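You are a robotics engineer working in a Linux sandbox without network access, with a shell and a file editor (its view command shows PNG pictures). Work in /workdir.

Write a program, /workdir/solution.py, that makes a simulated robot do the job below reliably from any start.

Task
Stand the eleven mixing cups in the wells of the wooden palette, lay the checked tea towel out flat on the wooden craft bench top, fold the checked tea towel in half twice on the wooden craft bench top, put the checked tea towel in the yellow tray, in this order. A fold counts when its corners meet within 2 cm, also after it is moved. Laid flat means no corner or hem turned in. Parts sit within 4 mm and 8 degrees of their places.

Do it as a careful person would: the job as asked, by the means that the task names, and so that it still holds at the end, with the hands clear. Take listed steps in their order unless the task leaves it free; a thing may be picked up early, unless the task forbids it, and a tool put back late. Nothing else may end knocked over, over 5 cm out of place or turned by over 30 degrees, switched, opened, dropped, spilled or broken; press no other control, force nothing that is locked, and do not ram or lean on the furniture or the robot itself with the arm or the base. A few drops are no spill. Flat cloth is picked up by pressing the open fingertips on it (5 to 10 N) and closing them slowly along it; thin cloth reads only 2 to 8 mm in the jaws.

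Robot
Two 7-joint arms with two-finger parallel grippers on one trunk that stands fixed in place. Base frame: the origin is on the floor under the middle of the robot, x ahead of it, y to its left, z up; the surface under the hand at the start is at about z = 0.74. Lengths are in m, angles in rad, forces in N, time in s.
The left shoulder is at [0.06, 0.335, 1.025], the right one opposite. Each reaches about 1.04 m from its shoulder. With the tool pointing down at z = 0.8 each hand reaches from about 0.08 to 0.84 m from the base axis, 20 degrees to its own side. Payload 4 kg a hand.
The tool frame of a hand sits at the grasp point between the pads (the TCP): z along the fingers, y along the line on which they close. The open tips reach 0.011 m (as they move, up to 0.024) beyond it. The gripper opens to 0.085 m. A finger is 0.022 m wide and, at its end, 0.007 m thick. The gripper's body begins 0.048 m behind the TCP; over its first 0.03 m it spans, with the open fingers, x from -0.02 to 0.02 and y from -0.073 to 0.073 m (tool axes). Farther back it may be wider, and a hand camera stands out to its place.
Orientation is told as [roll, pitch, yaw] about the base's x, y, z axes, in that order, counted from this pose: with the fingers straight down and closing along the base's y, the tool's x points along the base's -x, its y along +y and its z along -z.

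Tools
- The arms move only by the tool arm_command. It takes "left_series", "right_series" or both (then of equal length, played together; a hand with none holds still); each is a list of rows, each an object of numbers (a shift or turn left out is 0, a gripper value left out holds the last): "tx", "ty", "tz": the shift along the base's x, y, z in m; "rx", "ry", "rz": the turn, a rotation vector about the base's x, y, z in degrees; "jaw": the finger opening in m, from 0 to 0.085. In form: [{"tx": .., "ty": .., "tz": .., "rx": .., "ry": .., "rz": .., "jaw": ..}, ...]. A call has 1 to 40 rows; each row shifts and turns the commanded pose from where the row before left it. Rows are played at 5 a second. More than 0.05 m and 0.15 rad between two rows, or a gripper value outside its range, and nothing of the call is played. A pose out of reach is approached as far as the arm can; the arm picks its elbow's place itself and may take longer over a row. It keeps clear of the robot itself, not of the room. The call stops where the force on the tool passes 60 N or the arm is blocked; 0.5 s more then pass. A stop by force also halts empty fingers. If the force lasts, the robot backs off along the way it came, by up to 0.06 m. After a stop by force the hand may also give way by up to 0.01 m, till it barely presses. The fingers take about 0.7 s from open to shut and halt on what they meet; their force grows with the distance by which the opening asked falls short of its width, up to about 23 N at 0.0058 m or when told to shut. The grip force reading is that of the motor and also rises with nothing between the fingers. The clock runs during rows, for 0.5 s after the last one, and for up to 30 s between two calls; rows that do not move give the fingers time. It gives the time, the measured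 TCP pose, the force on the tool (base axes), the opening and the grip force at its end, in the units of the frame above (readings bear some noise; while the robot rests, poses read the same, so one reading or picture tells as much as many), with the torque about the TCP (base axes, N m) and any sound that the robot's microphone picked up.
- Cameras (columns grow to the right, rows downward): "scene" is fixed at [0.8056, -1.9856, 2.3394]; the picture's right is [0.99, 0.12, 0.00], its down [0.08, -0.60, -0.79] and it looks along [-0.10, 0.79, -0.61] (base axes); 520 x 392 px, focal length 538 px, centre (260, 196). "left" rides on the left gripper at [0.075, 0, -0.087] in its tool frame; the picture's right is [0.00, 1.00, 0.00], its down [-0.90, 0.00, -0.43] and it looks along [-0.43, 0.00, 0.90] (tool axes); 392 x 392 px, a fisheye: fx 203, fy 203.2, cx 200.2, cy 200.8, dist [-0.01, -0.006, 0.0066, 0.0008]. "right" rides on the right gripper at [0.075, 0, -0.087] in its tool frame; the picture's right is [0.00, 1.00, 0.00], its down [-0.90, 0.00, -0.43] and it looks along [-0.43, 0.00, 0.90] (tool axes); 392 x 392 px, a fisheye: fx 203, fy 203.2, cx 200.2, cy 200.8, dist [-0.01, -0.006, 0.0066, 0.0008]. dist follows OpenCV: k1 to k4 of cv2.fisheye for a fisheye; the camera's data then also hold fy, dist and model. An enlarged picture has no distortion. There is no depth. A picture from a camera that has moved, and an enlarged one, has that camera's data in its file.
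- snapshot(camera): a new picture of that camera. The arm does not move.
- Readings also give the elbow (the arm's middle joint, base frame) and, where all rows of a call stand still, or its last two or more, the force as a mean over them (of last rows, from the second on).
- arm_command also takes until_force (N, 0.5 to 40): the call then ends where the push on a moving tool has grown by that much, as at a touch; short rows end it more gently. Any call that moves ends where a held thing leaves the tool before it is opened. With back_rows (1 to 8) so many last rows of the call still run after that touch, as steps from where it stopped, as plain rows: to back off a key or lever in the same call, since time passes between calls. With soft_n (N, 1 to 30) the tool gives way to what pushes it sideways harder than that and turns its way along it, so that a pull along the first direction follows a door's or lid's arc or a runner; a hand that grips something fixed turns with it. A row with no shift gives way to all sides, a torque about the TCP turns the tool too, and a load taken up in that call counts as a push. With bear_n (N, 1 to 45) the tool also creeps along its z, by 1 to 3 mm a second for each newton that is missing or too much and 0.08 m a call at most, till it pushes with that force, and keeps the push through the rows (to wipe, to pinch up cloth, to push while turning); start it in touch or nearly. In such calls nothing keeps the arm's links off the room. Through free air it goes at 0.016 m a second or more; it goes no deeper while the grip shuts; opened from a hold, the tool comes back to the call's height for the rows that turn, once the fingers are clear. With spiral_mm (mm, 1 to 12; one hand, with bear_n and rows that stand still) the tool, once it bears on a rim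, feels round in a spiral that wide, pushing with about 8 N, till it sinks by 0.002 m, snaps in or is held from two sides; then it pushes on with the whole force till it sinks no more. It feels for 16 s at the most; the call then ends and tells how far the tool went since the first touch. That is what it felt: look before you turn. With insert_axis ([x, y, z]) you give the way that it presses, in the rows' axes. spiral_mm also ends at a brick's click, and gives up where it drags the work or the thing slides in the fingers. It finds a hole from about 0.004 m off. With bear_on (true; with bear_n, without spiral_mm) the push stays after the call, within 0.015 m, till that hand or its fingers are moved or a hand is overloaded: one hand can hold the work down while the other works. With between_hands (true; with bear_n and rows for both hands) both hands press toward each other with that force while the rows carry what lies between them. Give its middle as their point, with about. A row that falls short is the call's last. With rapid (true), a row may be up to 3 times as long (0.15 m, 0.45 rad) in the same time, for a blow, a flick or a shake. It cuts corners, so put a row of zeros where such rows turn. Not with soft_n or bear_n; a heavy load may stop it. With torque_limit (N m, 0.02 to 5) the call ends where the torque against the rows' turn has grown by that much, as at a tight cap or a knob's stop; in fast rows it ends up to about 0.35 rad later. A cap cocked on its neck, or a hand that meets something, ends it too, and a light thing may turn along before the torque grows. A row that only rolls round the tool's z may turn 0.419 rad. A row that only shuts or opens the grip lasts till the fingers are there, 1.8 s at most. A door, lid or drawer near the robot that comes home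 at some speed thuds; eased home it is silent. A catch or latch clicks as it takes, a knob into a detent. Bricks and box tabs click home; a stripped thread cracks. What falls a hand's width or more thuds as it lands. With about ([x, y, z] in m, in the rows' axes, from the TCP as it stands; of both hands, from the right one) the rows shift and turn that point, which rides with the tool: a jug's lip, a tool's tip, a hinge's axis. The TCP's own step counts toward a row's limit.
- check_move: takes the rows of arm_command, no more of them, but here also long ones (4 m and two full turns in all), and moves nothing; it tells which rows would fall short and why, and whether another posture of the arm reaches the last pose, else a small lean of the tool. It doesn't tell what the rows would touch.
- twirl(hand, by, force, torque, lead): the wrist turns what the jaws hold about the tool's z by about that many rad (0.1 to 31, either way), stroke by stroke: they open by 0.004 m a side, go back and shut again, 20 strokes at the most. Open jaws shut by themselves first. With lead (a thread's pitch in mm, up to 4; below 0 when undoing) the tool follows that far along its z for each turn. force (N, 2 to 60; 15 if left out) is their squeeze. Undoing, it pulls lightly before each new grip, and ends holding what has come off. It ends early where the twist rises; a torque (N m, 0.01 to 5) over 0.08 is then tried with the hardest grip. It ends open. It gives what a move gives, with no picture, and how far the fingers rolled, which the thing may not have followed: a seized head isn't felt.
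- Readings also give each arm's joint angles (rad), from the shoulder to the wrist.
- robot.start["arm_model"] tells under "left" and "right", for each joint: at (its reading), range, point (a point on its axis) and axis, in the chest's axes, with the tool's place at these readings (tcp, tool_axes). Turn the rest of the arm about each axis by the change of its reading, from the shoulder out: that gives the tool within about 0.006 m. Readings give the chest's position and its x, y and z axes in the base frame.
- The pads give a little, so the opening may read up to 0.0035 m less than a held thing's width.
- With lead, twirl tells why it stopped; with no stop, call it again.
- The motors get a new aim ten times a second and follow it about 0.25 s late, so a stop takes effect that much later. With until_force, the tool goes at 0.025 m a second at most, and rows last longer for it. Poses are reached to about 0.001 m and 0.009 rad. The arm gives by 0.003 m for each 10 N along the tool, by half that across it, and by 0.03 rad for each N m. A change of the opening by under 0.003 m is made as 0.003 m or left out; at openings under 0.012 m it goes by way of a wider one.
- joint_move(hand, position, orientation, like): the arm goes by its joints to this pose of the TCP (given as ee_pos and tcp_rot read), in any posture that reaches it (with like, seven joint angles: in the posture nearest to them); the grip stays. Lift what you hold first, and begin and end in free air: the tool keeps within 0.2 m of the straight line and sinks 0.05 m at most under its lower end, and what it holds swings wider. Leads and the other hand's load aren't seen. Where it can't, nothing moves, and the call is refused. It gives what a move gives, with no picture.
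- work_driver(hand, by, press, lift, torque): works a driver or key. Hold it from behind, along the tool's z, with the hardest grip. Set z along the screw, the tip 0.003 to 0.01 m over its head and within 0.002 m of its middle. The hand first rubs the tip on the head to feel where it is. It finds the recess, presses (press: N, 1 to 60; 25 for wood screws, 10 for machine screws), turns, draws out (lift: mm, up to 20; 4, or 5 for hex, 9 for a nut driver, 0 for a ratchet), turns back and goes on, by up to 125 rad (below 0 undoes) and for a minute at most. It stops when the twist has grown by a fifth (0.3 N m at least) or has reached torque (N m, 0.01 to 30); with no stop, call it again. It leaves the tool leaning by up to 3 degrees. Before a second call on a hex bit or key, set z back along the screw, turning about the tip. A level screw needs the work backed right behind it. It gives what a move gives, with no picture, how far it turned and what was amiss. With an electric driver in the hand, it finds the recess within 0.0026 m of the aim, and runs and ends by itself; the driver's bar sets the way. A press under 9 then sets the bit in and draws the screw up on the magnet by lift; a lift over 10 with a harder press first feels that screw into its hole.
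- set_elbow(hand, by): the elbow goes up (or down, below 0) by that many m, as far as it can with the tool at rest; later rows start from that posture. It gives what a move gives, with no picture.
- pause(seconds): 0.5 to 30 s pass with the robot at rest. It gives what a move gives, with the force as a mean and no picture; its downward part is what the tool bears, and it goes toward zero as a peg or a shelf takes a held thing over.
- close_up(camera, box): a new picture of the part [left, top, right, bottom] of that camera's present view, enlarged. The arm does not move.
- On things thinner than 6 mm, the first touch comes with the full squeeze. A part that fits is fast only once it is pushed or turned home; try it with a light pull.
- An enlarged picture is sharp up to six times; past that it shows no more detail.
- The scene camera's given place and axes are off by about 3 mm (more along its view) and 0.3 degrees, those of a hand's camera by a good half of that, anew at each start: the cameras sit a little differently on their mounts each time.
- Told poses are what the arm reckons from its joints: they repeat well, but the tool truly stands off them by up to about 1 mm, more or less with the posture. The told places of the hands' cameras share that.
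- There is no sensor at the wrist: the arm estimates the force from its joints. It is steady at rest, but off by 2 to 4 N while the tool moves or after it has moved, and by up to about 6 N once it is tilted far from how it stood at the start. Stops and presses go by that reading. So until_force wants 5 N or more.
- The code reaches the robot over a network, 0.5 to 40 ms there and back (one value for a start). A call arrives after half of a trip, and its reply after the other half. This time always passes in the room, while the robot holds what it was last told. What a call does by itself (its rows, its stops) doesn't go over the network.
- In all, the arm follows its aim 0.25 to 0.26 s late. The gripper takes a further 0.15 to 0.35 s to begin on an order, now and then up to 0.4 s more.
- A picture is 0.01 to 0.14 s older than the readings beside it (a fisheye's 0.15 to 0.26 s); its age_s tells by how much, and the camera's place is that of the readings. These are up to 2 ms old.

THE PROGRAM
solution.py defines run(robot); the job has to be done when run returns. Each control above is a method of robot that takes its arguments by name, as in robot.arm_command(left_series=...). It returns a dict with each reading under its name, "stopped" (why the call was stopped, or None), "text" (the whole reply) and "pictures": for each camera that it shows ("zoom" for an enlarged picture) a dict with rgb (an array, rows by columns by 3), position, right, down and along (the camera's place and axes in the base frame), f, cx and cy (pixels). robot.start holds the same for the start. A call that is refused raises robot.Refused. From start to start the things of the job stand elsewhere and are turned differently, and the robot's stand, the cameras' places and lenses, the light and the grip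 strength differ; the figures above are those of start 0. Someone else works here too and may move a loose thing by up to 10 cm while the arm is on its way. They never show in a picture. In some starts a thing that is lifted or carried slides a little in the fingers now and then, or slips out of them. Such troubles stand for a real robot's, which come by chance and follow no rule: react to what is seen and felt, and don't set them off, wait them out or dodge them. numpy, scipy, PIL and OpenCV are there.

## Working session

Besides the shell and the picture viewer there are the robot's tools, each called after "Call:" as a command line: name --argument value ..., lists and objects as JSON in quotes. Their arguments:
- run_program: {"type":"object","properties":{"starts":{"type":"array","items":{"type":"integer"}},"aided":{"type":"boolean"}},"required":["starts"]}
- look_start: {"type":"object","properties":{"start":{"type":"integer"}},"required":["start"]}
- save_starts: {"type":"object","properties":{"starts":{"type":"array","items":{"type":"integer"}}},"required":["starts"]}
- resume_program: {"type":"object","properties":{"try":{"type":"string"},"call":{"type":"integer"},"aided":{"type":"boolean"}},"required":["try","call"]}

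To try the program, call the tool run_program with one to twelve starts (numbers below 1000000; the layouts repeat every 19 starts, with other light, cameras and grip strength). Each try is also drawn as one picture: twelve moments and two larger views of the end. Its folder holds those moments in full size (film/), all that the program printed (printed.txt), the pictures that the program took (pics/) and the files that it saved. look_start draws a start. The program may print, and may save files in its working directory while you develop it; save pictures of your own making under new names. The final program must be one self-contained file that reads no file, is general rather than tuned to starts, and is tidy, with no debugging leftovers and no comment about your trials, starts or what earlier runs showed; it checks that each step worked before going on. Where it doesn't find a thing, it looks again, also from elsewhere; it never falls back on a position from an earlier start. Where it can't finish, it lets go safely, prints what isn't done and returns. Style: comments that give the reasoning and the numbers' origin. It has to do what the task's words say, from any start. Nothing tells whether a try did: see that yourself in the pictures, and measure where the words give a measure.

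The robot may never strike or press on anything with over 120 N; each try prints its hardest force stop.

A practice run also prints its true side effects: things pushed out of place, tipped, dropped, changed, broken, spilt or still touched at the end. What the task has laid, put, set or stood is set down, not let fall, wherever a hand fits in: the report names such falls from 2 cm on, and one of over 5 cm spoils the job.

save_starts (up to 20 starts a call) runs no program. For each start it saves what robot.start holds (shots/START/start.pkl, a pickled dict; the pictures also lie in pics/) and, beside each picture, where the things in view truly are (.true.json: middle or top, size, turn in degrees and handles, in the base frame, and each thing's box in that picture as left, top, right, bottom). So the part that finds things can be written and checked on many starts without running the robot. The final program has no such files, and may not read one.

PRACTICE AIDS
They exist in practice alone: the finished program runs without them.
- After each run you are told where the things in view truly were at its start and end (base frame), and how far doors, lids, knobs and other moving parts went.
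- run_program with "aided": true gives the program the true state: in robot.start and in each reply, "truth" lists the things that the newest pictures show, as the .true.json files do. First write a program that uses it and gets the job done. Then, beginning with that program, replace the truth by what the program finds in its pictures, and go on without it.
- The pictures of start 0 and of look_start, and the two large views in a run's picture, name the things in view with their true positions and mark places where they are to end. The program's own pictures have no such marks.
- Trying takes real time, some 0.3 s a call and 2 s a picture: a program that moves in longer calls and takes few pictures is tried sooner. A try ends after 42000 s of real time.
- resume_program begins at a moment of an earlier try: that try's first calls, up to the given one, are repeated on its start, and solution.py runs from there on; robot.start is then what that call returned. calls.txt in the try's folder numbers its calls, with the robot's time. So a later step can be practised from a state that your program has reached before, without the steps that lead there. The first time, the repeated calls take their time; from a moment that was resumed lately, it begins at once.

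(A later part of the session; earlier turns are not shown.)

```bash
cd /workdir && cat src/p8*
```

```text
# ----------------------------------------------------------------------------------------
# Spreading and folding
# ----------------------------------------------------------------------------------------

SMOOTHING = 0.07  # rolls out a hem that is tucked under by half of that
FOLD_DRAG = 0.10  # how much further the hands go than the hanging halves are long
PLEAT_HEIGHT = 0.4 * PLEAT_OPENING
MARGIN = 0.025  # how far the fingers reach over an edge that they hold by its faces
PACKET_SIZE = (TOWEL_LENGTH / 2, TOWEL_WIDTH / 2)
FLAT_MISFIT = 0.18  # at a corner; one with its very tip turned in has 0.28 or more
TIME_LIMIT = 2400   # s; the job takes about 850 s, and folding afresh 350 s more


def lies_flat(view, misfit):
    """Whether all of the towel shows, each corner has its pattern and each hem its full length."""
    if not view.is_open:
        return False
    points = np.array([corner.point for corner in view.outer_corners])
    sides = np.sort(np.linalg.norm(np.roll(points, -1, axis=0) - points, axis=1))
    short = np.max(np.repeat([TOWEL_WIDTH, TOWEL_LENGTH], 2) - sides)
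    log('sides', view.share, sides, [round(corner.misfit, 2) for corner in view.outer_corners])  # DEV
    return short < misfit / 20 and max(corner.misfit for corner in view.outer_corners) < misfit


def first_in_reach(hands, options):
    """The first set of grips that the hands can take."""
    return next(filter(hands.can_pinch, options), None)


def hem_grips(hem):
    """The ways to take a hem's ends with the arms uncrossed. For a hem that runs away from the
    robot, the arm on its side of the lane has the most room at the near end."""
    chord, middle = hem.ends[0].point - hem.ends[1].point, hem.ends[0].point + hem.ends[1].point
    order = 1 if chord[1] - 0.3 * np.sign(middle[1]) * chord[0] > 0 else -1
    # A short stretch ends before the corner, so that its second end needs no inset.
    insets = CORNER_INSET, np.clip(hem.length - CORNER_INSET - LEAST_SPAN, 0, CORNER_INSET)
    for step in (order, -order):
        grips = [Grip.on_corner(*hold) for hold in zip(HANDS, hem.ends[::step], insets[::step])]
        apart = grips[0].point - grips[1].point
        if apart[1] > -0.3 * hem.length and np.linalg.norm(apart) > LEAST_SPAN - 0.005:
            yield grips


def way_to_lay(grips):
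    """The way that leaves the same side of the towel up, so that the held hem falls forward."""
    left, right = grips
    return 1 if cross(left.point - right.point, left.inward + right.inward) > 0 else -1


def lay_by_hem(hands, hem, grips, over_edge=False):
    """Hung by one hem, the towel falls open, and it is then drawn on to the bench. All of it
    comes to lie flat but for the hem in the hands."""
    left, right = grips
    way = 1 if over_edge else way_to_lay(grips)
    span = max(np.linalg.norm(left.point - right.point) - 0.004, LEAST_SPAN)
    # Where the hands hold only a part of the hem, the rest needs room beyond its second end.
    rest_side = np.sign((hem.ends[1].point - hem.ends[0].point) @ (left.point - right.point))
    hands.track = hands.lane.place(TOWEL_WIDTH)[1] - rest_side * hem.flat * (TOWEL_LENGTH - hem.length) / 3
    log('== by hem', round(span,3), way, [(g.opening, g.flap) for g in grips])  # DEV
    hands.pinch(grips)
    if left.flap and right.flap:
        hands.hang(way, span)
    else:  # a crumpled end may hide any length of hem
        span = hands.stretch(way)
    depth = TOWEL_WIDTH if span > TOWEL_WIDTH - 0.02 else TOWEL_LENGTH
    if over_edge:
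        hands.draw_over_edge(span, depth)
    beyond = depth / 2 + SMOOTHING - max(left.flap, right.flap)
    hands.lay(way, span, depth, hands.lane.place(depth)[0] + way * beyond)


def lay_afresh(hands, view, misses, mendings):
    """Lay the towel by its best hem within reach, or after a miss by the next best; returns
    whether there is one. If it lay flat but for a corner, it goes over the bench's edge. A
    picture does not tell to which side a tip is turned in, so the sides take turns."""
    options = [(hem, grips) for hem in view.hems[misses % 3:] for grips in hem_grips(hem)]
    if view.is_open:
        options.sort(key=lambda option: (not view.is_whole(option[0]),
                                         way_to_lay(option[1]) != (-1) ** mendings))
    for hem, grips in options:
        if hands.can_pinch(grips):
            lay_by_hem(hands, hem, grips, view.is_open and view.is_whole(hem))
            return True
    return False


def smooth(hands, view, flat):
    """Slide a nearly flat towel by the hem that lies best, so that the opposite one trails and
    rolls out; unlike a pinch, this leaves no crease. Returns whether it could be done."""
    if view.share < 0.62:
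        return False
    for hem in view.hems:
        if not hem.flat or abs(hem.ends[0].hems[0][1]) < 0.9:
            continue
        breadth, depth = (TOWEL_LENGTH, TOWEL_WIDTH)[::1 if hem.length > 6.2 * CHECK else -1]
        along, across = hem.ends[0].hems
        square = np.array([[0, np.sign(along[1])], [np.sign(across[0]), 0]])
        goal = hands.lane.place(depth) - np.array([breadth, depth]) / 2 @ square
        if hem.length < breadth - 0.01:  # it must be laid again, which is easiest where it is
            goal[1] = hem.ends[0].point[1]
        pull = (hem.ends[0].point - goal) @ square[1]
        if flat and pull < 0:
            continue
        if not flat:
            goal -= max(SMOOTHING - 0.01 - pull, 0) * square[1]
        along = unit(hem.ends[1].point - hem.ends[0].point)
        turn = np.transpose([along, unit(across - across @ along * along)]) @ square
        grips = first_in_reach(hands, (
            [replace(grip, travel=goal + (grip.point - hem.ends[0].point) @ turn - grip.point)
             for grip in grips] for grips in hem_grips(hem)))
        if grips and goal[0] > hands.lane.edge_x:
            log('== smooth', round(hem.length/CHECK,1), goal - hem.ends[0].point)  # DEV
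            shifts = np.array([grip.travel for grip in grips])
            hands.slide(grips, shifts / 2 - 0.025 * square[0], shifts)
            return True
    return False


def take_heap(hands, view, misses):
    """By the tip that most likely is a corner, or after a miss by the next best."""
    def merit(tip):
        jut = tip.point - view.centre
        trailed = 0 if untouched else -jut @ hands.drawn
        return 0.3 * tip.real - 0.15 * tip.misfit + np.linalg.norm(jut) + trailed

    log('== unravel', misses)  # DEV
    # The heap as it was found hides its corners up to 6 cm in from its tips. A narrow pinch
    # takes only the top layer, so that the rest can fall open, but it may miss.
    untouched = hands.drawn is None
    opening = PLEAT_OPENING + 0.015 * (misses % 2)
    if not untouched and not misses: opening = dev_choice('tipw')  # DEV
    options = [[Grip.on_tip(hand, tip, unit(view.centre - tip.point), 0.09 if untouched else 0.05, opening)]
               for tip in sorted(view.corners, key=merit, reverse=True)
               for hand in (HANDS if tip.point[1] > view.centre[1] else HANDS[::-1])]
    grips = first_in_reach(hands, options[misses % 6 // 2 * 2:] + options)
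    if not grips:
        raise Trouble("no tip of the towel is within reach")
    hands.rest(OTHER[grips[0].hand])
    hands.pinch(grips)


def unravel(hands):
    """Make the towel in one hand show a hem. Its lowest point is a corner, and stretched
    between the hand and that corner it drops two more corners, with their hems. If it hangs
    too short for two hands, it is put down, to be taken by that corner next."""
    (first,) = hands.held
    start, end = hands.trail(first)
    try:
        tips = hands.look((start + end) / 2, 0.33).corners
    except OutOfSight:
        tips = []
    tips.sort(key=lambda tip: tip.point @ unit(end - start) - 0.05 * tip.real)
    options = [Grip.on_tip(OTHER[first], tip, tip.inward, 0.055 - 0.01 * tip.real) for tip in tips[:2]]
    grips = first_in_reach(hands, ([grip] for grip in options if np.linalg.norm(
        at_height(grip.point, BENCH_Z) - hands.tip(first)) > LEAST_SPAN))
    if grips:
        hands.pinch(grips)
        hands.track = hands.lane.middle[1]
        hands.lay(1, hands.stretch(1), TOWEL_WIDTH, hands.lane.middle[0] + 0.13)
    else:
        log('== short', len(tips))  # DEV
        hands.rest(OTHER[first])
        hands.put_down(first)


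def recover(hands):
    """After a failed step, free the hands. Returns whether the towel had to be put down."""
    for hand in sorted(hands.held, key=hands.arms.opening):
        if hands.arms.opening(hand) < 0.0005 or len(hands.held) == 2 or hands.tip(hand)[2] < BENCH_Z + 0.05:
            hands.let_go([hand])
    hanging = list(hands.held)
    for hand in hanging:
        hands.rest(OTHER[hand])
        hands.put_down(hand)
    for hand in filter(hands.arms.is_flipped, HANDS):
        log('FLIPPED', hand)  # DEV
        hands.arms.go_home(hand)
    return bool(hanging)


def spread(hands):
    """Get the towel flat and into its place, and return the view of it."""
    misses = slides = mendings = 0
    pressed = False
    while hands.arms.time < TIME_LIMIT and misses < 12:
        try:
            if recover(hands):
                misses = 0
            view = hands.look()
            raised = [corner for corner in view.corners
                      if corner.real and view.shortfall(corner.point) > 0.0045]
            if view.is_open and raised and not pressed:
                pressed = True
                for corner in raised:
                    hands.press_tip(corner)
                continue
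            # The very tip of a corner may keep a crease that no laying takes out.
            flat = lies_flat(view, FLAT_MISFIT + np.interp(mendings, [0, 5, 8], [0, 0.07, 0.2]))
            if flat:
                depth = sum(view.box.size) - view.box.leftward[1]
                if np.linalg.norm(view.centre - hands.lane.place(depth)) < 0.03 or slides > 2:
                    return view
            else: dev_budget()  # DEV
            slides += 1
            if (flat or slides <= 1 + view.is_open) and smooth(hands, view, flat):
                continue
            slides, pressed = 0, False
            if not lay_afresh(hands, view, misses, mendings):
                take_heap(hands, view, misses)
                unravel(hands)
            misses, mendings = 0, mendings + view.is_open
        except Trouble as trouble:
            report(trouble)
            misses += 1
    raise Trouble("the towel does not lie flat")


def fold_once(hands, sheet):
    """Lift the towel by the centre line across its length, so that the halves hang against each
    other, and lay them down together: no hem is touched, and the pinched ridge becomes the fold.
    The strip comes to lie from left to right, straight before the robot, where both arms reach
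    all of it. The left hand keeps hold of it, at the left end of the fold."""
    inset, tilt, way = 0.04, 20, direction(0)
    ends = np.array([sheet.find((TOWEL_LENGTH / 2, across)) for across in (inset, TOWEL_WIDTH - inset)])
    line, hanging = ends.mean(axis=0), TOWEL_LENGTH / 2 - PLEAT_HEIGHT
    end = np.array([max(hands.lane.edge_x + 0.025, 0.37) + hanging, 0.0])
    start = end - (hanging + FOLD_DRAG) * way
    log('== fold 1', round(sheet.view.box.angle), (1000 * (ends - sheet.view.box.centre) @ sheet.axes[0]).round())  # DEV
    lifting = [(line + (0.15 + 0.85 * share) * (start - line), hanging + 0.035, share * tilt, share)
               for share in np.linspace(0, 1, 5)]
    # The way sets out shallow, so that the hems are brushed backwards as they touch and do not buckle.
    laying = [(point, height, tilt) for point, height in (
        (start + 0.02 * way, hanging + 0.006), (start + 0.08 * way, hanging - 0.025),
        (end - 0.05 * way, 0.03), (end - 0.025 * way, 0.012), (end, 0.006))]
    ridge = hands.plan_ridge(ends, PLEAT_OPENING, way, lifting + laying, 1)
    hands.pinch(ridge.grips)
    hands.carry(ridge, lifting)
    hands.carry(ridge, laying)
    hands.leave(["right"], way)
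    on_ridge = Grip("left", hands.tip("left")[:2], direction(-90), -way, 0.0, heading=-90, lean=ridge.grips[0].lean)
    hands.round_corner(on_ridge, on_ridge.moved([PLEAT_HEIGHT - MARGIN, inset - MARGIN], 90, lean=0))
    # The half that hung behind lies on top. Counted from its other end, a hem's pattern is reversed.
    senses = [np.sign(direction(bearing(axis) + ridge.turn).sum()) for axis in sheet.axes]
    strip = replace(sheet, stripes=sheet.stripes * senses, size=sheet.size / (2, 1))
    return strip.seen_in(hands.look(end - (hanging - TOWEL_LENGTH / 4) * way, 0.35, CLOTH_Z + LAYER))


def fold_again(hands, strip):
    """Carry the strip's left end over on to its right end, so that the fold faces the tray. Both
    hands hold that end by its faces: a pinch would shift one layer against the other."""
    view, (away, left) = strip.view, strip.axes
    u, v = strip.axes @ view.edge.T
    far = hands.held["left"]
    places = far.point @ away, np.percentile(u, 10) + MARGIN + 0.003
    # Where the layers differ a little, their outermost hems are to meet.
    hems = [np.percentile(v[np.abs(u - place) < 0.012], [25, 75]) for place in places]
    near = Grip("right", (places[1], hems[1][1] - MARGIN) @ strip.axes, -away, -left, 0.0,
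                heading=bearing(away) + 180, lean=-10)
    goals = [(place, right + MARGIN) @ strip.axes for place, (right, _) in zip(places, hems)]
    log('== fold 2', far.point, near.point, goals, hems)  # DEV
    hands.run_along(near)
    # On a triangular path the lifted half hangs slack, and does not pull at the other.
    stations = ((0.1, 0.035, 30), (0.5, TOWEL_WIDTH / 2 - MARGIN + 0.008, 5), (0.9, 0.035, -8), (1.0, 0.008, -8))
    paths = {grip.hand: [grip.moved(share * (goal - grip.point)).ramp(0.0, height, tilt)
                         for share, height, tilt in stations] for grip, goal in zip((far, near), goals)}
    hands.arms.move({h: p[:2] for h, p in paths.items()}); hand_shot(hands.arms, 'right', 'top', (20, 40, 380, 330)); log_towel('top'); paths = {h: p[2:] for h, p in paths.items()}  # DEV
    hands.arms.move(paths, step=0.02)
    for h in HANDS: hand_shot(hands.arms, h, 'over', (40, 80, 360, 310))  # DEV
    log_towel('over')  # DEV
    hands.check_hold()
    hands.leave(HANDS, -left)
    packet = replace(strip, stripes=-strip.stripes, size=strip.size / (1, 2))
    return packet.seen_in(hands.look(view.centre - TOWEL_WIDTH / 4 * left, 0.3, CLOTH_Z + 3 * LAYER))


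def put_in_tray(hands, view):
    """Take the folded towel by its last fold and draw it low over the rim of the tray, which
    stands next to it: if it hung, its inner layers could slide out. That fold is a loop 2 cm
    high, and tilted fingers get under it and over it, where a pinch would shift the layers."""
    way, extent = view.box.leftward
    edge, tilt, opening = view.box.centre + extent / 2 * way, 35, 0.03
    log('== carry')  # DEV
    cosine, sine = direction(tilt)

    def wedge(depth, width, height=0.0):
        """The station with the upper fingertips this far in from the edge, the lower ones on the bench."""
        return edge - (depth - width / 2 * cosine) * way, height + (FINGER_THICKNESS + width / 2) * sine, tilt

    depth = dev_choice('depth3')
    taking = [wedge(0.012, opening, 0.06), wedge(0.012, opening),
              *(wedge(depth, share * opening) for share in (1.0, 0.65, 0.3))]
    end = hands.lane.tray.centre + (PACKET_SIZE[1] / 2 - 0.02) * way
    # Upright hands slacken the upper layers, which then ride on the lowest one.
    drawing = [(taking[-1][0], 0.016, 0), (edge, 0.05, 0), (end - 0.08 * way, 0.05, -5),
               (end - 0.02 * way, 0.03, -15), (end, 0.019, -15)]
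    ends = edge + (PACKET_SIZE[0] / 2 - 0.033) * np.outer([1, -1], direction(bearing(way) - 90))
    ridge = hands.plan_ridge(ends, opening, way, taking + drawing, -1)
    hands.clamp(ridge, taking)
    hands.carry(ridge, drawing[:3]); hand_shot(hands.arms, 'left', 'over', (70, 100, 330, 360)); drawing = drawing[3:]  # DEV
    hands.carry(ridge, drawing)
    hands.leave(HANDS, way)
```

```bash
cd /workdir && cat src/p9* && cat dev/mock.py dev/y10.py dev/build.py
```

```text
# ----------------------------------------------------------------------------------------
# The job
# ----------------------------------------------------------------------------------------

STEPS = STAND, SPREAD, FOLD, PUT_AWAY = ("stand the cups in the wells", "lay the towel out flat",
                                         "fold the towel twice", "put the towel in the tray")
LANE_WIDTH = TOWEL_LENGTH + 0.12  # at first there may be as little as 0.26 m
CORNER_GAP = 0.0175  # the 2 cm allowed, less the error of measuring it


class TowelJob:
    """The tray is slid aside to make room for the flat towel, and put back afterwards."""

    def __init__(self, eyes, board, edge_x, done):
        self.eyes, self.done = eyes, done
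        eyes.arms.move({"right": resting_pose("right", 90)}, rapid=True)
        tray, _ = find_tray(eyes)
        self.lane = Lane(edge_x, board.corners[:, 1].max(), tray)
        self.hands = ClothHands(eyes, self.lane)
        self.tray_home = tray
        left_y = max(self.lane.right_y + LANE_WIDTH, TOWEL_WIDTH / 2 + 0.04)
        spare = max(left_y + TRAY_SIZE[1] / 2 - tray.centre[1], 0)
        self.tray_aside = Rectangle(tray.centre + [0, spare], 0.0, TRAY_SIZE)

    def may_start_afresh(self):
        return self.eyes.arms.time < TIME_LIMIT - 500

    def move_tray(self, goal):
        recover(self.hands)
        self.hands.rest("right")
        tray, _ = find_tray(self.eyes, self.lane.tray.centre)
        self.lane.tray = slide_tray(self.eyes, tray, goal)

    def check_folds(self, packet):
        """A fold that is amiss cannot be mended. Only if there is no time to spread the towel
        afresh is it put away as it is."""
        self.done.discard(FOLD)
        log('RESULT est', round(1000 * packet.corner_gap(), 1))  # DEV
        if packet.fills_its_size() and packet.corner_gap() < CORNER_GAP:
            self.done.add(FOLD)
        elif self.may_start_afresh():
            raise Trouble("the corners of the folded towel do not meet")

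    def check_in_tray(self, packet):
        tray = self.lane.tray
        packet = packet.seen_in(self.hands.look(tray.centre, 0.3, TRAY_FLOOR_Z + 4 * LAYER))
        log('in tray by', tray.outside(packet.view.edge).max())  # DEV
        self.check_folds(packet)
        if tray.outside(packet.view.edge).max() > 0:
            raise Trouble("the towel is not all in the tray")

    def put_away(self, packet):
        view = packet.view
        beside = [view.box.centre[0], view.edge[:, 1].max() + 0.09 + TRAY_SIZE[1] / 2]
        self.move_tray(Rectangle(np.array(beside), 0.0, TRAY_SIZE))
        for _ in range(3):
            view = self.hands.look(view.centre, 0.3, CLOTH_Z + 3 * LAYER)
            self.check_folds(packet.seen_in(view))
            try:
                put_in_tray(self.hands, view)
                break
            except Slipped as trouble:
                report(trouble)
                recover(self.hands)
        self.check_in_tray(packet)
        self.move_tray(self.tray_home)
        self.check_in_tray(packet)
        self.done.add(PUT_AWAY)

    def attempt(self):
        self.done -= {SPREAD, FOLD}
        self.move_tray(self.tray_aside)
        view = spread(self.hands)
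        log('FLAT')  # DEV
        if lies_flat(view, FLAT_MISFIT + 0.07):
            self.done.add(SPREAD)
        strip = fold_once(self.hands, TopLayer.of_flat(view))
        if not strip.fills_its_size():
            raise Trouble("the corners of the first fold do not meet")
        packet = fold_again(self.hands, strip)
        self.check_folds(packet)
        self.put_away(packet)

    def do(self):
        for _ in range(10):
            try:
                self.attempt()
                return
            except Trouble as trouble:
                if not self.may_start_afresh():
                    print(f"Leaving the towel, because {trouble}.")
                    break
                report(trouble)
        self.done.discard(FOLD)
        self.move_tray(self.tray_home)


def withdraw(arms):
    """Set down whatever a hand may still hold, let go and clear the bench."""
    for hand in HANDS:
        try:
            if arms.opening(hand) > 0.0005 and arms.readings[f"{hand}_gripper_force"] > 5:
                height = arms.aim[hand][2] - BENCH_Z - tip_length(0.0)
                arms.shift([hand], z=0.01 - height, until_force=8)
                arms.set_jaws([hand], arms.opening(hand) + 0.012)
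            arms.shift([hand], z=max(BENCH_Z + 0.2 - arms.aim[hand][2], 0.0))
        except Trouble as trouble:
            print(f"The {hand} hand stays where it is, because {trouble}.")


def run(robot):
    eyes = Eyes(Arms(robot))
    done = set()
    try:
        for hand in reversed(HANDS):
            eyes.arms.go_home(hand)
            eyes.balance(hand)
        eyes.arms.move({"left": resting_pose("left")}, rapid=True)
        cups = CupJob(eyes)
        cups.do()
        dev_cups_result(eyes, cups)  # DEV
        done.add(STAND)
        towel = TowelJob(eyes, cups.board, cups.edge_x, done)
        DEV['towel'] = towel  # DEV
        towel.do()
        towel.hands.rest("left")
        done.discard(STAND)
        cups.do()  # the swinging towel may have brushed one
        dev_cups_result(eyes, cups)  # DEV
        done.add(STAND)
    except Trouble as trouble:
        print(f"Stopping, because {trouble}.")
        log('STOP', trouble)  # DEV
        withdraw(eyes.arms)
    for step in STEPS:
        print(f"{'Done' if step in done else 'NOT done'}: {step}.")
# smoke test: python3 dev/mock.py START [flat|heap]  (runs /workdir/solution.py on a crude kinematic mock)
import sys,os,pickle,numpy as np,cv2,shutil
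from scipy.spatial.transform import Rotation as Rot
sys.path[:0]=['/workdir','/workdir/dev']; import kin,json
S=int(sys.argv[1]); MODE=sys.argv[2] if len(sys.argv)>2 else 'heap'
d=f'/tmp/mock_start{S}'; shutil.rmtree(d,ignore_errors=True); os.makedirs(d); os.chdir(d)
import solution as so
T=kin.layout(S%19); B=np.array(T['cup board']['centre'][:2]); R0=np.diag([-1.,1,-1])
class Robot:
    class Refused(Exception): pass
    def __init__(s):
        s.start=pickle.load(open(f'/workdir/shots/{S%19}/start.pkl','rb')); s.t=0; s.lays=0
        s.p={h:np.array(s.start[h+'_ee_pos']) for h in so.HANDS}; s.R={h:R0.copy() for h in so.HANDS}; s.w={h:0.085 for h in so.HANDS}; s.held={h:None for h in so.HANDS}
        s.tray=so.Rectangle(np.array(T['towel tray']['top'][:2]),T['towel tray']['yaw']+90,(0.27,0.22))
        s.cups=[dict(t,centre=np.array(t['centre'])) for t in json.load(open(f'/workdir/shots/{S%19}/pics/000_scene.true.json'))['things'] if 'mixing' in t['name']]
        s.stage=0
    def towel(s):
        m=np.array([max(B[0]-0.16,0.38)+0.1434,B[1]+0.39]); L,W=0.3904,0.2928; q=np.array([0.372+L/4,0])
        return [so.Rectangle(m-[0,0.15],40,(0.16,0.13)),so.Rectangle(m,40,(0.25,0.2)),so.Rectangle(m,0,(L,W)),so.Rectangle(m,92,(L,W)),so.Rectangle(q,92,(W,L/2)),so.Rectangle(q,92,(W,L/2)),so.Rectangle(q-[0,0.073],2,(L/2,W/2)),so.Rectangle(s.tray.centre,s.tray.angle,(L/2,W/2))][min(s.stage,7)]
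    def truth(s): return [dict(c,centre=c['centre'].tolist()) for c in s.cups]+[dict(name='wooden palette',centre=[B[0]+0.09,B[1],0.758],yaw=-90),dict(name='tea towel',own_corners=so.at_height(s.towel().corners,0.741).round(3).tolist(),lies_open=1,top_z=0.74)]
    def read(s):
        r=dict(t=s.t,stopped=None,text='',pictures={})
        for h in so.HANDS: r.update({h+'_ee_pos':s.p[h].tolist(),h+'_tcp_rot':Rot.from_matrix(s.R[h]@R0.T).as_euler('xyz').tolist(),h+'_gripper_width':s.w[h],h+'_wrist_force':[0,0,0],h+'_joint angles':[0]*7,h+'_elbow':(so.SHOULDER[h]+so.elbow_offset(s.p[h]-0.31*s.R[h][:,2]-so.SHOULDER[h])).tolist()})
        return r
    def pause(s,seconds): assert 0.5<=seconds<=30; s.t+=seconds; return s.read()
    def check_move(s,**k): json.dumps(k); return dict(stopped=None)
    def joint_move(s,hand,position,orientation,like=None): s.p[hand]=np.array(position); s.R[hand]=Rot.from_euler('xyz',orientation).as_matrix()@R0; s.t+=7; return s.read()
    def arm_command(s,**k):
        json.dumps(k); m=3 if k.get('rapid') else 1; n={len(v) for q,v in k.items() if 'series' in q}; assert len(n)==1 and 1<=max(n)<=40; s.t+=0.5+0.2*max(n); rel=False
        for h in so.HANDS:
            for r in k.get(h+'_series',[]):
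                dp=np.array([r.get(q,0) for q in('tx','ty','tz')]); dr=np.radians([r.get(q,0) for q in('rx','ry','rz')])
                assert np.linalg.norm(dp)<=0.05*m and np.linalg.norm(dr)<=0.15*m,r
                s.p[h]=s.p[h]+dp; s.R[h]=Rot.from_rotvec(dr).as_matrix()@s.R[h]; g=s.p[h]+s.R[h][:,2]*0.016
                if s.held[h]=='tray': s.tray.angle+=np.degrees(dr[2]); s.tray.centre=g[:2]+0.108*s.tray.leftward[0]
                elif isinstance(s.held[h],dict): s.held[h]['centre']=g-[0,0,0.005]
                if 'jaw' in r:
                    assert 0<=r['jaw']<=0.085
                    c=min(s.cups,key=lambda c:np.linalg.norm(c['centre']-g))
                    if s.held[h] is None:
                        s.w[h]=r['jaw']
                        if r['jaw']<0.033 and np.linalg.norm(c['centre']-g)<0.012: s.held[h]=c; s.w[h]=0.033
                        elif r['jaw']<0.002 and g[2]<0.77: s.held[h]='tray' if abs(s.tray.outside(g))<0.01 else 'cloth'; s.w[h]=0.003
                    elif r['jaw']>s.w[h]:
                        if isinstance(s.held[h],dict): s.held[h]['tilt']=0
                        s.stage=max(s.stage,3*(MODE=='flat' and s.held[h]=='tray')); rel|=s.held[h]=='cloth'; s.held[h]=None; s.w[h]=r['jaw']
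        s.stage+=rel
        return s.read()
    def render(s,h,xy,**cam):
        A=s.R[h]@np.array([[0,1,0],[-0.903,0,-0.43],[-0.43,0,0.903]]).T; e=s.p[h]+s.R[h]@[0.075,0,-0.087]; D=xy@A.T
        at=lambda z: e[:2]+D[...,:2]*((z-e[2])/np.minimum(D[...,2],-1e-6))[...,None]
        im=np.zeros(D.shape)+[60,58,62]; P=at(0.74); im[(P[...,0]>B[0]-0.21)&(P[...,1]<B[1]+1.02)]=[190,170,140]
        im[so.Rectangle(B,0,(0.35,0.27)).outside(at(0.751))<0]=[70,92,84]; im[s.tray.outside(at(0.764))<0]=[200,160,30]
        tw=s.towel(); P=at(0.742); U=(P-tw.corners[0])@tw.axes.T; m=tw.outside(P)<0; im[m]=np.array([[185,180,170],[175,144,136],[140,60,57]])[((U%0.0488)<0.0145).sum(-1)][m]
        pal=so.Rectangle(B+[0.09,0],90,(0.21,0.148)); P=at(0.765); im[pal.outside(P)<0]=[205,170,130]
        for w in so.well_centres(pal): im[np.linalg.norm(P-w,axis=-1)<0.017]=[150,120,88]
        for c in s.cups:
            for hh in np.linspace(0,0.026,9): im[np.linalg.norm(at(c['centre'][2]-0.013+hh)-c['centre'][:2],axis=-1)<0.015+hh/13]=[120,125,118]
            if c['centre'][2]+0.03<e[2]: r=np.linalg.norm(at(c['centre'][2]+0.013)-c['centre'][:2],axis=-1); im[r<0.017]=[205,200,192]; im[r<0.0147]=[140,136,130]
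        im=cv2.GaussianBlur(im,(0,0),0.7)+np.random.normal(0,1,im.shape)
        return dict(cam,rgb=np.uint8(im),position=e,right=A[:,0],down=A[:,1],along=A[:,2])
    def snapshot(s,camera):
        u,v=np.meshgrid((np.arange(392)-200)/203,(np.arange(392)-200)/203); r=np.hypot(u,v)+1e-9
        return dict(stopped=None,truth=s.truth(),pictures={camera:s.render(camera,np.dstack([u/r*np.sin(r),v/r*np.sin(r),np.cos(r)]),f=203,fy=203,cx=200,cy=200,dist=[0,0,0,0],model='fisheye')})
    def close_up(s,camera,box):
        camera=camera.replace('scene','left'); json.dumps(box); q=(np.array([[box[i],box[j]] for i in(0,2) for j in(1,3)])-200)/203; r=np.linalg.norm(q,axis=1)[:,None]; q=q/r*np.tan(np.minimum(r,1.2))
        f=392/np.ptp(q,axis=0).max(); cx,cy=196-f*(q.max(0)+q.min(0))/2; u,v=np.meshgrid((np.arange(392)-cx)/f,(np.arange(392)-cy)/f)
        return dict(stopped=None,truth=s.truth(),pictures={'zoom':s.render(camera,np.dstack([u,v,u*0+1]),f=f,cx=cx,cy=cy)})
r=Robot()
if MODE=='exp':
    r.stage=3
    for h in so.HANDS: r.joint_move(h,[0.42,0.335*so.SIDE[h],1.08],[0,0,np.pi])
so.run(r); print('mock time',r.t); os.system(f'cut -c1-170 log.txt | tail -n {os.environ.get("N",25)}')
# resume experiments on 036_start654 call 324 (flat towel; edge 0.35, wall near)
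def setup(robot):
    global _T0
    _T0=_time.time()
    eyes=Eyes(Arms(robot)); arms=eyes.arms
    eyes.cast={'right':np.array([0.0526,0.0479]),'left':np.array([0.075,0.0863])}
    for h in HANDS: arms.resync(h,-45*SIDE[h]); eyes.snapshot(h)
    job=TowelJob.__new__(TowelJob); job.eyes=eyes; job.done=set()
    job.lane=Lane(0.3494,-0.3435,Rectangle(np.array([0.6143,0.2807]),0,TRAY_SIZE)); job.hands=ClothHands(eyes,job.lane)
    job.tray_home=Rectangle(np.array([0.6142,0.081]),-29.4,TRAY_SIZE); job.tray_aside=job.lane.tray
    DEV['arms']=arms
    return job
def run(robot):
    import traceback
    try: experiment(setup(robot))
    except Exception: log('CRASH',traceback.format_exc()[-700:])
def experiment(job):
    strip=fold_once(job.hands,TopLayer.of_flat(job.hands.look())); log(strip.fills_its_size(),strip.stripes,job.hands.held)
    packet=fold_again(job.hands,strip); job.check_folds(packet)
import sys,glob
parts=[open(f).read().strip('\n') for f in sorted(glob.glob('/workdir/src/p*.py'))]
s='\n\n\n'.join(parts)+'\n'
if sys.argv[1:]==['final']:
    s=''.join(l for l in s.splitlines(True) if not l.rstrip().endswith('# DEV'))
else:
    open('/workdir/dev/sol.py','w').write(s+open('/workdir/dev/hooks.py').read().replace("open('log.txt','a',buffering=1)","__import__('sys').stdout"))
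    s+=open('/workdir/dev/hooks.py').read()+''.join(open(f).read() for f in sys.argv[1:])
compile(s,'solution.py','exec')
open('/workdir/solution.py','w').write(s)
```

```bash
cd /workdir && cat src/p0* src/p1* && cat dev/hooks.py dev/l654.sh
```

```text
"""Stand eleven mixing cups in a palette, then spread, fold and put away a tea towel.

Everything is found with the two hand cameras: the scene camera stands somewhere else at
each start and may see next to nothing. Their pictures are projected onto level planes of
known height, which gives metric top views without any depth.

Lengths are in m, forces in N and angles in degrees, unless a comment says otherwise.
"""
import itertools
from dataclasses import dataclass, replace
from functools import cached_property

import cv2
import numpy as np
from scipy import ndimage
from scipy.optimize import least_squares, minimize
from scipy.spatial.transform import Rotation

HANDS = ("left", "right")
SIDE = {"left": 1, "right": -1}
OTHER = {"left": "right", "right": "left"}
UP = np.array([0.0, 0.0, 1.0])
BENCH_Z = 0.74  # from the robot's data sheet


class Trouble(Exception):
    """A step did not go as planned; the caller may look again and retry."""


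class Slipped(Trouble):
    """What a hand held has left its fingers."""


class OutOfSight(Trouble):
    """A picture does not show what it was taken for."""


def report(trouble):
    print(f"Trying again, because {trouble}.")
    log('TROUBLE', trouble)  # DEV


def unit(vector):
    vector = np.asarray(vector, float)
    return vector / max(np.linalg.norm(vector), 1e-12)


def direction(angle):
    """The level unit vector at this angle from the base's x."""
    return np.array([np.cos(np.radians(angle)), np.sin(np.radians(angle))])


def bearing(vector):
    return float(np.degrees(np.arctan2(vector[1], vector[0])))


def wrap(angle, about=0.0, period=360.0):
    """The equivalent of an angle that lies nearest to `about`."""
    return about + (angle - about + period / 2) % period - period / 2


def cross(a, b):
    return a[0] * b[1] - a[1] * b[0]


def at_height(xy, z):
    xy = np.asarray(xy, float)[..., :2]
    return np.concatenate([xy, np.full(xy.shape[:-1] + (1,), z)], axis=-1)


def climb(score, start, steps):
    """The parameters near `start` at which a score is highest; `steps` are the first strides."""
    simplex = np.vstack([np.zeros(len(steps)), np.eye(len(steps))])
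    best = minimize(lambda x: -score(start + x * steps), simplex[0], method="Nelder-Mead",
                    options={"initial_simplex": simplex, "xatol": 0.03, "fatol": 1.0})
    return start + best.x * steps
# ----------------------------------------------------------------------------------------
# Arms
#
# A pose is [x, y, z, heading, lean about x, lean about y] of the TCP. With no lean the
# fingers point down, the camera sits towards the heading and the jaws close across it.
# The heading is never wrapped, so a path cannot wind the wrist the wrong way round.
# ----------------------------------------------------------------------------------------

SHOULDER = {hand: np.array([0.06, 0.335 * SIDE[hand], 1.025]) for hand in HANDS}
UPPER_ARM, FOREARM, WRIST_TO_TCP = 0.421, 0.314, 0.310  # between the arm model's joints
WRIST_SPANS = 0.265, 0.722  # shoulder to wrist; the elbow's range allows 0.244 to 0.735
FINGER_WIDTH, FINGER_THICKNESS, JAW_MAX = 0.022, 0.007, 0.085
CAMERA_IN_TOOL = np.array([0.075, 0.0, -0.087])
ROW_KEYS = ("tx", "ty", "tz", "rx", "ry", "rz")
ROW_SHIFT, ROW_TURN, CALL_ROWS = 0.04, 8.3, 40  # inside arm_command's limits


def tip_length(opening):
    """How far the fingertips reach beyond the TCP: they swing on an arc, fitted to the
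    data sheet's 0.024 m when shut and 0.011 m when open."""
    return 0.024 - 0.055 + np.sqrt(0.055 ** 2 - (opening / 2 - 0.007) ** 2)


SHUT_TIP = (0.0, 0.0, tip_length(0.0))


def tool_axes(pose):
    lean = Rotation.from_rotvec([pose[4], pose[5], 0.0], degrees=True)
    turn = Rotation.from_euler("z", pose[3], degrees=True)
    return (lean * turn).as_matrix() @ np.diag([1.0, -1.0, -1.0])


def tool_pose(point, heading, lean=0.0, towards=None, offset=(0.0, 0.0, 0.0)):
    """The pose that puts `offset` (tool frame) at `point`, with the fingers swung by `lean`
    from straight down towards a bearing (by default the heading)."""
    x, y = lean * direction(heading if towards is None else towards)
    pose = np.array([0.0, 0.0, 0.0, heading, y, -x])
    pose[:3] = np.asarray(point, float) - tool_axes(pose) @ np.asarray(offset, float)
    return pose


def pose_of(position, axes, near_heading):
    """The pose that has these tool axes."""
    up = -axes[:, 2]
    lean = unit([-up[1], up[0], 0.0]) * np.arccos(np.clip(up[2], -1.0, 1.0))
    heading = bearing(Rotation.from_rotvec(-lean).apply(axes[:, 0]))
    return np.array([*position, wrap(heading, near_heading), *np.degrees(lean[:2])])


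def shifted(pose, x=0.0, y=0.0, z=0.0):
    return pose + np.array([x, y, z, 0.0, 0.0, 0.0])


def azimuth(hand, point):
    """The heading at which the last joint is in the middle of its range."""
    return bearing(np.asarray(point)[:2] - SHOULDER[hand][:2])


def wrist_offset(hand, pose):
    return pose[:3] - WRIST_TO_TCP * tool_axes(pose)[:, 2] - SHOULDER[hand]


def elbow_offset(wrist):
    """Where the elbow is when it points upward; both as seen from the shoulder."""
    span, along = np.linalg.norm(wrist), unit(wrist)
    cosine = min((UPPER_ARM ** 2 + span ** 2 - FOREARM ** 2) / (2 * UPPER_ARM * span), 1.0)
    return UPPER_ARM * (cosine * along + np.sqrt(1 - cosine ** 2) * unit(UP - along[2] * along))


def wrist_angles(hand, pose):
    """With the elbow up: how far the wrist is bent, and how far its last joint is turned."""
    wrist = wrist_offset(hand, pose)
    x, y, z = unit(wrist - elbow_offset(wrist)) @ tool_axes(pose)
    return bearing((z, np.hypot(x, y))), wrap(bearing((x, y)), pose[3] - azimuth(hand, pose))


def in_reach(hand, pose):
    """Whether elbow and wrist stay short of their ends; the wrist's is at 117 degrees."""
    span = np.linalg.norm(wrist_offset(hand, pose))
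    return WRIST_SPANS[0] < span < WRIST_SPANS[1] and wrist_angles(hand, pose)[0] < 109


def clearance(poses):
    """The gap between the two arms, whose own guard lets the cameras touch. Each arm is a
    chain of balls of 0.045 m radius; the one for the camera reaches 0.095 m from the axis."""
    balls = []
    for hand, pose in poses.items():
        wrist = wrist_offset(hand, pose)
        palm, camera = pose[:3] + [[0.0, 0.0, -0.05], [0.05, 0.0, -0.1]] @ tool_axes(pose).T
        joints = [palm, SHOULDER[hand] + wrist, SHOULDER[hand] + elbow_offset(wrist), SHOULDER[hand]]
        balls.append(np.vstack([camera, *(np.linspace(a, b, 12) for a, b in zip(joints, joints[1:]))]))
    return np.linalg.norm(balls[0][:, None] - balls[1], axis=-1).min() - 2 * 0.045


def drawn_in(hand, pose):
    """The nearest pose that the elbow's range allows: the straight way between two poses in
    reach may leave it."""
    wrist = wrist_offset(hand, pose)
    return shifted(pose, *(unit(wrist) * np.clip(np.linalg.norm(wrist), *WRIST_SPANS) - wrist))


def reaching_pose(hand, point, heading, offset):
    """A pose in free air, leaning away from the shoulder no more than the reach demands."""
    for lean in sorted(range(-40, 65, 5), key=abs):
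        pose = tool_pose(point, heading, lean, azimuth(hand, point), offset)
        if in_reach(hand, pose):
            return pose
    raise Trouble(f"the {hand} hand cannot reach {np.round(point, 2)}")


class Arms:
    """Absolute moves on top of arm_command's relative rows."""

    def __init__(self, robot):
        self.robot = robot
        self.readings = robot.start
        self.aim = {}      # the commanded pose, which the robot does not tell
        self.samples = {}  # how many readings that estimate rests on
        self.still = True
        if "t" not in self.readings: self.readings = robot.pause(seconds=0.5)  # DEV
        for hand in HANDS:
            self.resync(hand, 0.0)

    def call(self, control, **arguments):
        try:
            reply = getattr(self.robot, control)(**arguments)
        except self.robot.Refused as refusal:
            raise Trouble(f"{control} was refused: {refusal}") from refusal
        if "t" in reply:
            self.readings, self.still = reply, control == "pause"
        dev_call(control, arguments, reply)  # DEV
        return reply

    @property
    def time(self):
        return self.readings["t"]

    def opening(self, hand):
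        return self.readings[f"{hand}_gripper_width"]

    def force(self, hand):
        return np.array(self.readings[f"{hand}_wrist_force"])

    def pose(self, hand, near_heading=None):
        """The measured pose."""
        told = Rotation.from_euler("xyz", self.readings[f"{hand}_tcp_rot"]).as_matrix()
        return pose_of(self.readings[f"{hand}_ee_pos"], told @ np.diag([-1.0, 1.0, -1.0]),
                       self.aim[hand][3] if near_heading is None else near_heading)

    def resync(self, hand, near_heading=None):
        self.aim[hand] = self.pose(hand, near_heading)
        self.samples[hand] = 0

    def rows(self, paths, shift, turn):
        """Rows through the hands' waypoints, in step, and the pose that each row aims at."""
        aims = {hand: [self.aim[hand]] for hand in paths}
        for waypoints in zip(*(np.atleast_2d(path) for path in paths.values())):
            legs = [goal - aims[hand][-1] for hand, goal in zip(paths, waypoints)]
            need = max(max(np.linalg.norm(leg[:3]) / shift,
                           (abs(leg[3]) + np.linalg.norm(leg[4:])) / turn) for leg in legs)
            for hand, goal in zip(paths, waypoints):
                poses = np.linspace(aims[hand][-1], goal, int(need) + 2)[1:]
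                aims[hand].extend(drawn_in(hand, pose) for pose in poses)
        rows = {hand: [] for hand in paths}
        for hand, poses in aims.items():
            for a, b in zip(poses, poses[1:]):
                swing = Rotation.from_matrix(tool_axes(b) @ tool_axes(a).T)
                values = [*(b - a)[:3], *swing.as_rotvec(degrees=True)]
                rows[hand].append(dict(zip(ROW_KEYS, map(float, values))))
        return rows, aims

    def can_move(self, paths):
        rows, _ = self.rows(paths, 0.3, 45.0)
        reply = self.call("check_move", **{f"{hand}_series": rows[hand] for hand in paths})
        return not any("would fall short" in key for key in reply)

    def move(self, paths, jaw=None, step=ROW_SHIFT, rapid=False, **options):
        """Take each hand through its waypoints. Returns False if until_force ended the
        move, and raises Trouble if anything else kept a hand from arriving."""
        # Rapid rows turn no faster than others, since that would swing the elbow out.
        rows, aims = self.rows(paths, 2.5 * step if rapid else step, ROW_TURN)
        if rapid:
            options["rapid"] = True
            for hand in paths:
                self.raise_elbow(hand)
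        for hand in paths:
            width = jaw.get(hand) if isinstance(jaw, dict) else jaw
            if width is not None:
                rows[hand][0]["jaw"] = float(width)
        for first in range(0, len(next(iter(rows.values()))), CALL_ROWS):
            part = {f"{hand}_series": rows[hand][first:first + CALL_ROWS] for hand in paths}
            reply = self.call("arm_command", **part, **options)
            why = reply["stopped"] or next((f"{key}: {reply[key]}" for key in reply
                                            if "out of reach" in key), None)
            if why:
                for hand in paths:
                    passed = np.array(aims[hand][first:first + CALL_ROWS + 1])[:, 3]
                    self.resync(hand, (passed.min() + passed.max()) / 2)
                if "as much as was asked" in why:
                    return False
                raise (Slipped if "left the tool" in why else Trouble)(why)
        for hand in paths:
            if "bear_n" in options:  # the tool has crept off the path
                self.samples[hand] = 0
            # Readings scatter by 1 mm about the commanded pose, so they are averaged.
            goal = aims[hand][-1]
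            self.samples[hand] = min(self.samples[hand] + 1, 6)
            self.aim[hand] = goal + (self.pose(hand, goal[3]) - goal) / self.samples[hand]
        return True

    def raise_elbow(self, hand):
        """The elbow drifts as the arm picks its own posture, and a wall may stand 0.2 m beside it."""
        upright = SHOULDER[hand] + elbow_offset(wrist_offset(hand, self.pose(hand)))
        if np.linalg.norm(self.readings[f"{hand}_elbow"] - upright) > 0.08:
            log('  elbow', hand, self.readings[f"{hand}_elbow"] - upright)  # DEV
            self.call("set_elbow", hand=hand, by=0.1)

    def shift(self, hands, x=0.0, y=0.0, z=0.0, **options):
        return self.move({hand: shifted(self.aim[hand], x, y, z) for hand in hands}, **options)

    def set_jaws(self, hands, *widths, **options):
        """One standing row for each of the widths."""
        rows = [{"jaw": float(width)} for width in widths]
        reply = self.call("arm_command", **{f"{hand}_series": rows for hand in hands}, **options)
        if options or reply["stopped"]:
            for hand in hands:
                self.resync(hand)

    def settle(self):
        """Pictures are 0.25 s old, and that long before a move ends the hand is still under way."""
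        if not self.still:
            self.call("pause", seconds=0.7)

    def is_flipped(self, hand):
        """Whether the wrist has bent through straight, which turns its range round."""
        return np.cos(self.readings[f"{hand}_joint angles"][4]) < -0.5

    def go_home(self, hand):
        """Into a known posture, elbow up and every rolling joint near the middle of its
        range: the arms may start with the wrist wound almost to either of its ends."""
        self.call("joint_move", hand=hand, position=[0.42, 0.335 * SIDE[hand], 1.08],
                  orientation=[0.0, 0.0, np.pi], like=[0.0, 0.2, 0.0, 1.6, 0.0, 1.3, 0.0])
        self.resync(hand, 0.0)
# ---- dev hooks ----
import time as _time, pickle as _pickle
_T0=_time.time(); _LOG=open('log.txt','a',buffering=1); DEV=dict(t=0,calls=0,truth=[],n=0)
np.set_printoptions(precision=4,suppress=True,linewidth=200,legacy='1.25')
def log(*a):
    print(f"[{DEV['calls']} {DEV['t']:.0f}s {_time.time()-_T0:.0f}r]",*[round(x,4) if isinstance(x,float) else x for x in a],file=_LOG)
def dev_call(c,args,r):
    DEV['calls']+=1; DEV['t']=r.get('t',DEV['t'])
    if r.get('truth'): DEV['truth']=r['truth']
    x=[f'{k}: {v}' for k,v in r.items() if 'out of reach' in k or 'fall short' in k or 'sound' in k or 'hear' in k]
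    if r.get('left_elbow',[0,0])[1]>max(DEV.get('el',0)+0.02,0.40): DEV['el']=r['left_elbow'][1]; log('  ELBOW y',DEV['el'])
    if r['stopped'] or x and c!='set_elbow': log('  !!',c,(r['stopped'] or '')[:110],*[s[:200] for s in x])
def true_thing(name):
    return next((t for t in DEV['truth'] if name in t['name']),None)
def log_towel(tag=''):
    t=true_thing('tea towel')
    if t: log('  TRUE',tag,t['own_corners'],t['lies_open'],t['top_z'])
def dump(tag,**data):
    DEV['n']+=1; _pickle.dump(dict(data,truth=DEV['truth']),open(f"d{DEV['n']:03d}_{tag}.pkl",'wb'))
def show(tag,view,lines=(),texts=()):
    DEV['n']+=1; im=view.rgb[...,::-1].copy()
    px=lambda p: np.round((np.asarray(p)[...,:2]-view.low)[...,::-1]/view.cell).astype(np.int32)
    for pts,col in lines: cv2.polylines(im,[px(pts)],False,col,1,cv2.LINE_AA)
    for p,s in texts:
        for col,th in(((0,0,0),3),((255,255,255),1)): cv2.putText(im,s,tuple(int(v) for v in np.minimum(px(p)+4,[im.shape[1]-8*len(s),im.shape[0]-3])),0,0.45,col,th)
    cv2.imwrite(f"v{DEV['n']:03d}_{tag}_{DEV['calls']}.jpg",im)
def scene_shot(arms,p,r=0.3):
    if 'sc' not in DEV: DEV['sc']=arms.robot.start['pictures'].get('scene') or arms.call('snapshot',camera='scene')['pictures']['scene']
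    c=DEV['sc']; u,v=project(c,p); w=c['f']*r/camera_coordinates(c,p)[2]
    rep=arms.call('close_up',camera='scene',box=[float(x) for x in(max(0,u-w*1.3),max(0,v-w),min(520,u+w*1.3),min(392,v+w))])
    DEV['n']+=1; cv2.imwrite(f"v{DEV['n']:03d}_scene_{DEV['calls']}.jpg",rep['pictures']['zoom']['rgb'][...,::-1])
def hand_shot(arms,h,tag,box=(110,130,290,310)):
    rep=arms.call('close_up',camera=h,box=list(box))
    DEV['n']+=1; cv2.imwrite(f"v{DEV['n']:03d}_{tag}_{DEV['calls']}.jpg",rep['pictures']['zoom']['rgb'][...,::-1])
def dev_towel(view,pictures,lane,tag='towel'):
    dump(tag,pictures=pictures,low=view.low,high=view.xy[-1,-1],edge_x=lane.edge_x); DEV['n']-=1
    C=view.corners; t=true_thing('tea towel')
    L=[([k.point+0.02*k.hems[0],k.point,k.point+0.02*k.hems[1]],(0,160,0) if k.real else (0,255,255)) for k in C]
    L+=[([e.point+0.006*e.hems[1] for e in h.ends],(255,128,0)) for h in view.hems]
    if t: L+=[([np.array(q[:2])+0.004*direction(a) for a in range(0,361,45)],(255,0,0)) for q in t['own_corners']]
    show(tag,view,L,[(k.point,f'{k.stripes.count(1)}:{k.misfit:.2f}') for k in C if k.misfit<0.45])
    log('look',[(k.point.round(3).tolist(),k.stripes.count(1),round(k.misfit,2)) for k in C if k.misfit<0.45],'hems',list({(id(h.ends[0])):round(h.length/CHECK,1) for h in view.hems[::-1]}.values())); log_towel()
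import os as _os
START=int(__import__('re').findall(r'start(\d+)',_os.getcwd())[0]) if 'start' in _os.getcwd() else -1
RNG=np.random.default_rng(abs(START))
class OutOfTime(Exception): pass
def dev_budget():
    if _time.time()-_T0>DEV.get('budget',1e9): raise OutOfTime()
def true_cups(): return [t for t in DEV['truth'] if 'mixing' in t['name']]
def dev_true_cup(cup):
    T=sorted(true_cups(),key=lambda t:np.linalg.norm(t['centre']-cup.centre))
    if T: log('  ERR',((cup.centre-T[0]['centre'])*1000).round(1),round(cup.tilt),T[0]['tilt'])
def dev_gap(view,body,box):
    t=true_thing('tea towel'); g=None
    if t:
        C=np.array(t['own_corners']); D=np.linalg.norm(C[:,None]-C,axis=-1)*1000; g=np.sort(D[np.triu_indices(4,1)]).round()[[0,1] if view.share>0.4 else [0,2,5]]
    log('RESULT',g,'share',round(view.share,3),'body',(body*1000).round(),'box',(box*1000).round())
def dev_cups_result(eyes,cups):
    if not DEV['truth']: return log('CUPS done')
    eyes.snapshot('right'); tp=true_thing('palette')
    W=well_centres(Rectangle(np.array(tp['centre'][:2]),tp['yaw'],PALETTE_SIZE) if tp else cups.palette); T=true_cups()
    log('CUPS',len(T),bool(tp),max(np.linalg.norm(t['centre'][:2]-W,axis=1).min() for t in T),sorted({t['centre'][2] for t in T}),max(t['tilt'] for t in T))
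OPT=dict(w2=[0.064,0.07],tilt3=[35],depth3=[0.03,0.04],lay=[0,2],tipw=[0.04,0.055],tilt1=[20],tilt2=[25])
def dev_choice(k):
    o=OPT[k]; v=o[RNG.integers(len(o))]
    if len(o)>1: log('  VARIANT',k,v)
    return v
cd /workdir; d=$(ls -d runs/*_start654 | tail -1); date; grep -v "\] look\| tips " $d/log.txt | sed 's/array//g' | cut -c1-230; python3 dev/flow.py ${1:-0.6} $d/v*.jpg
```

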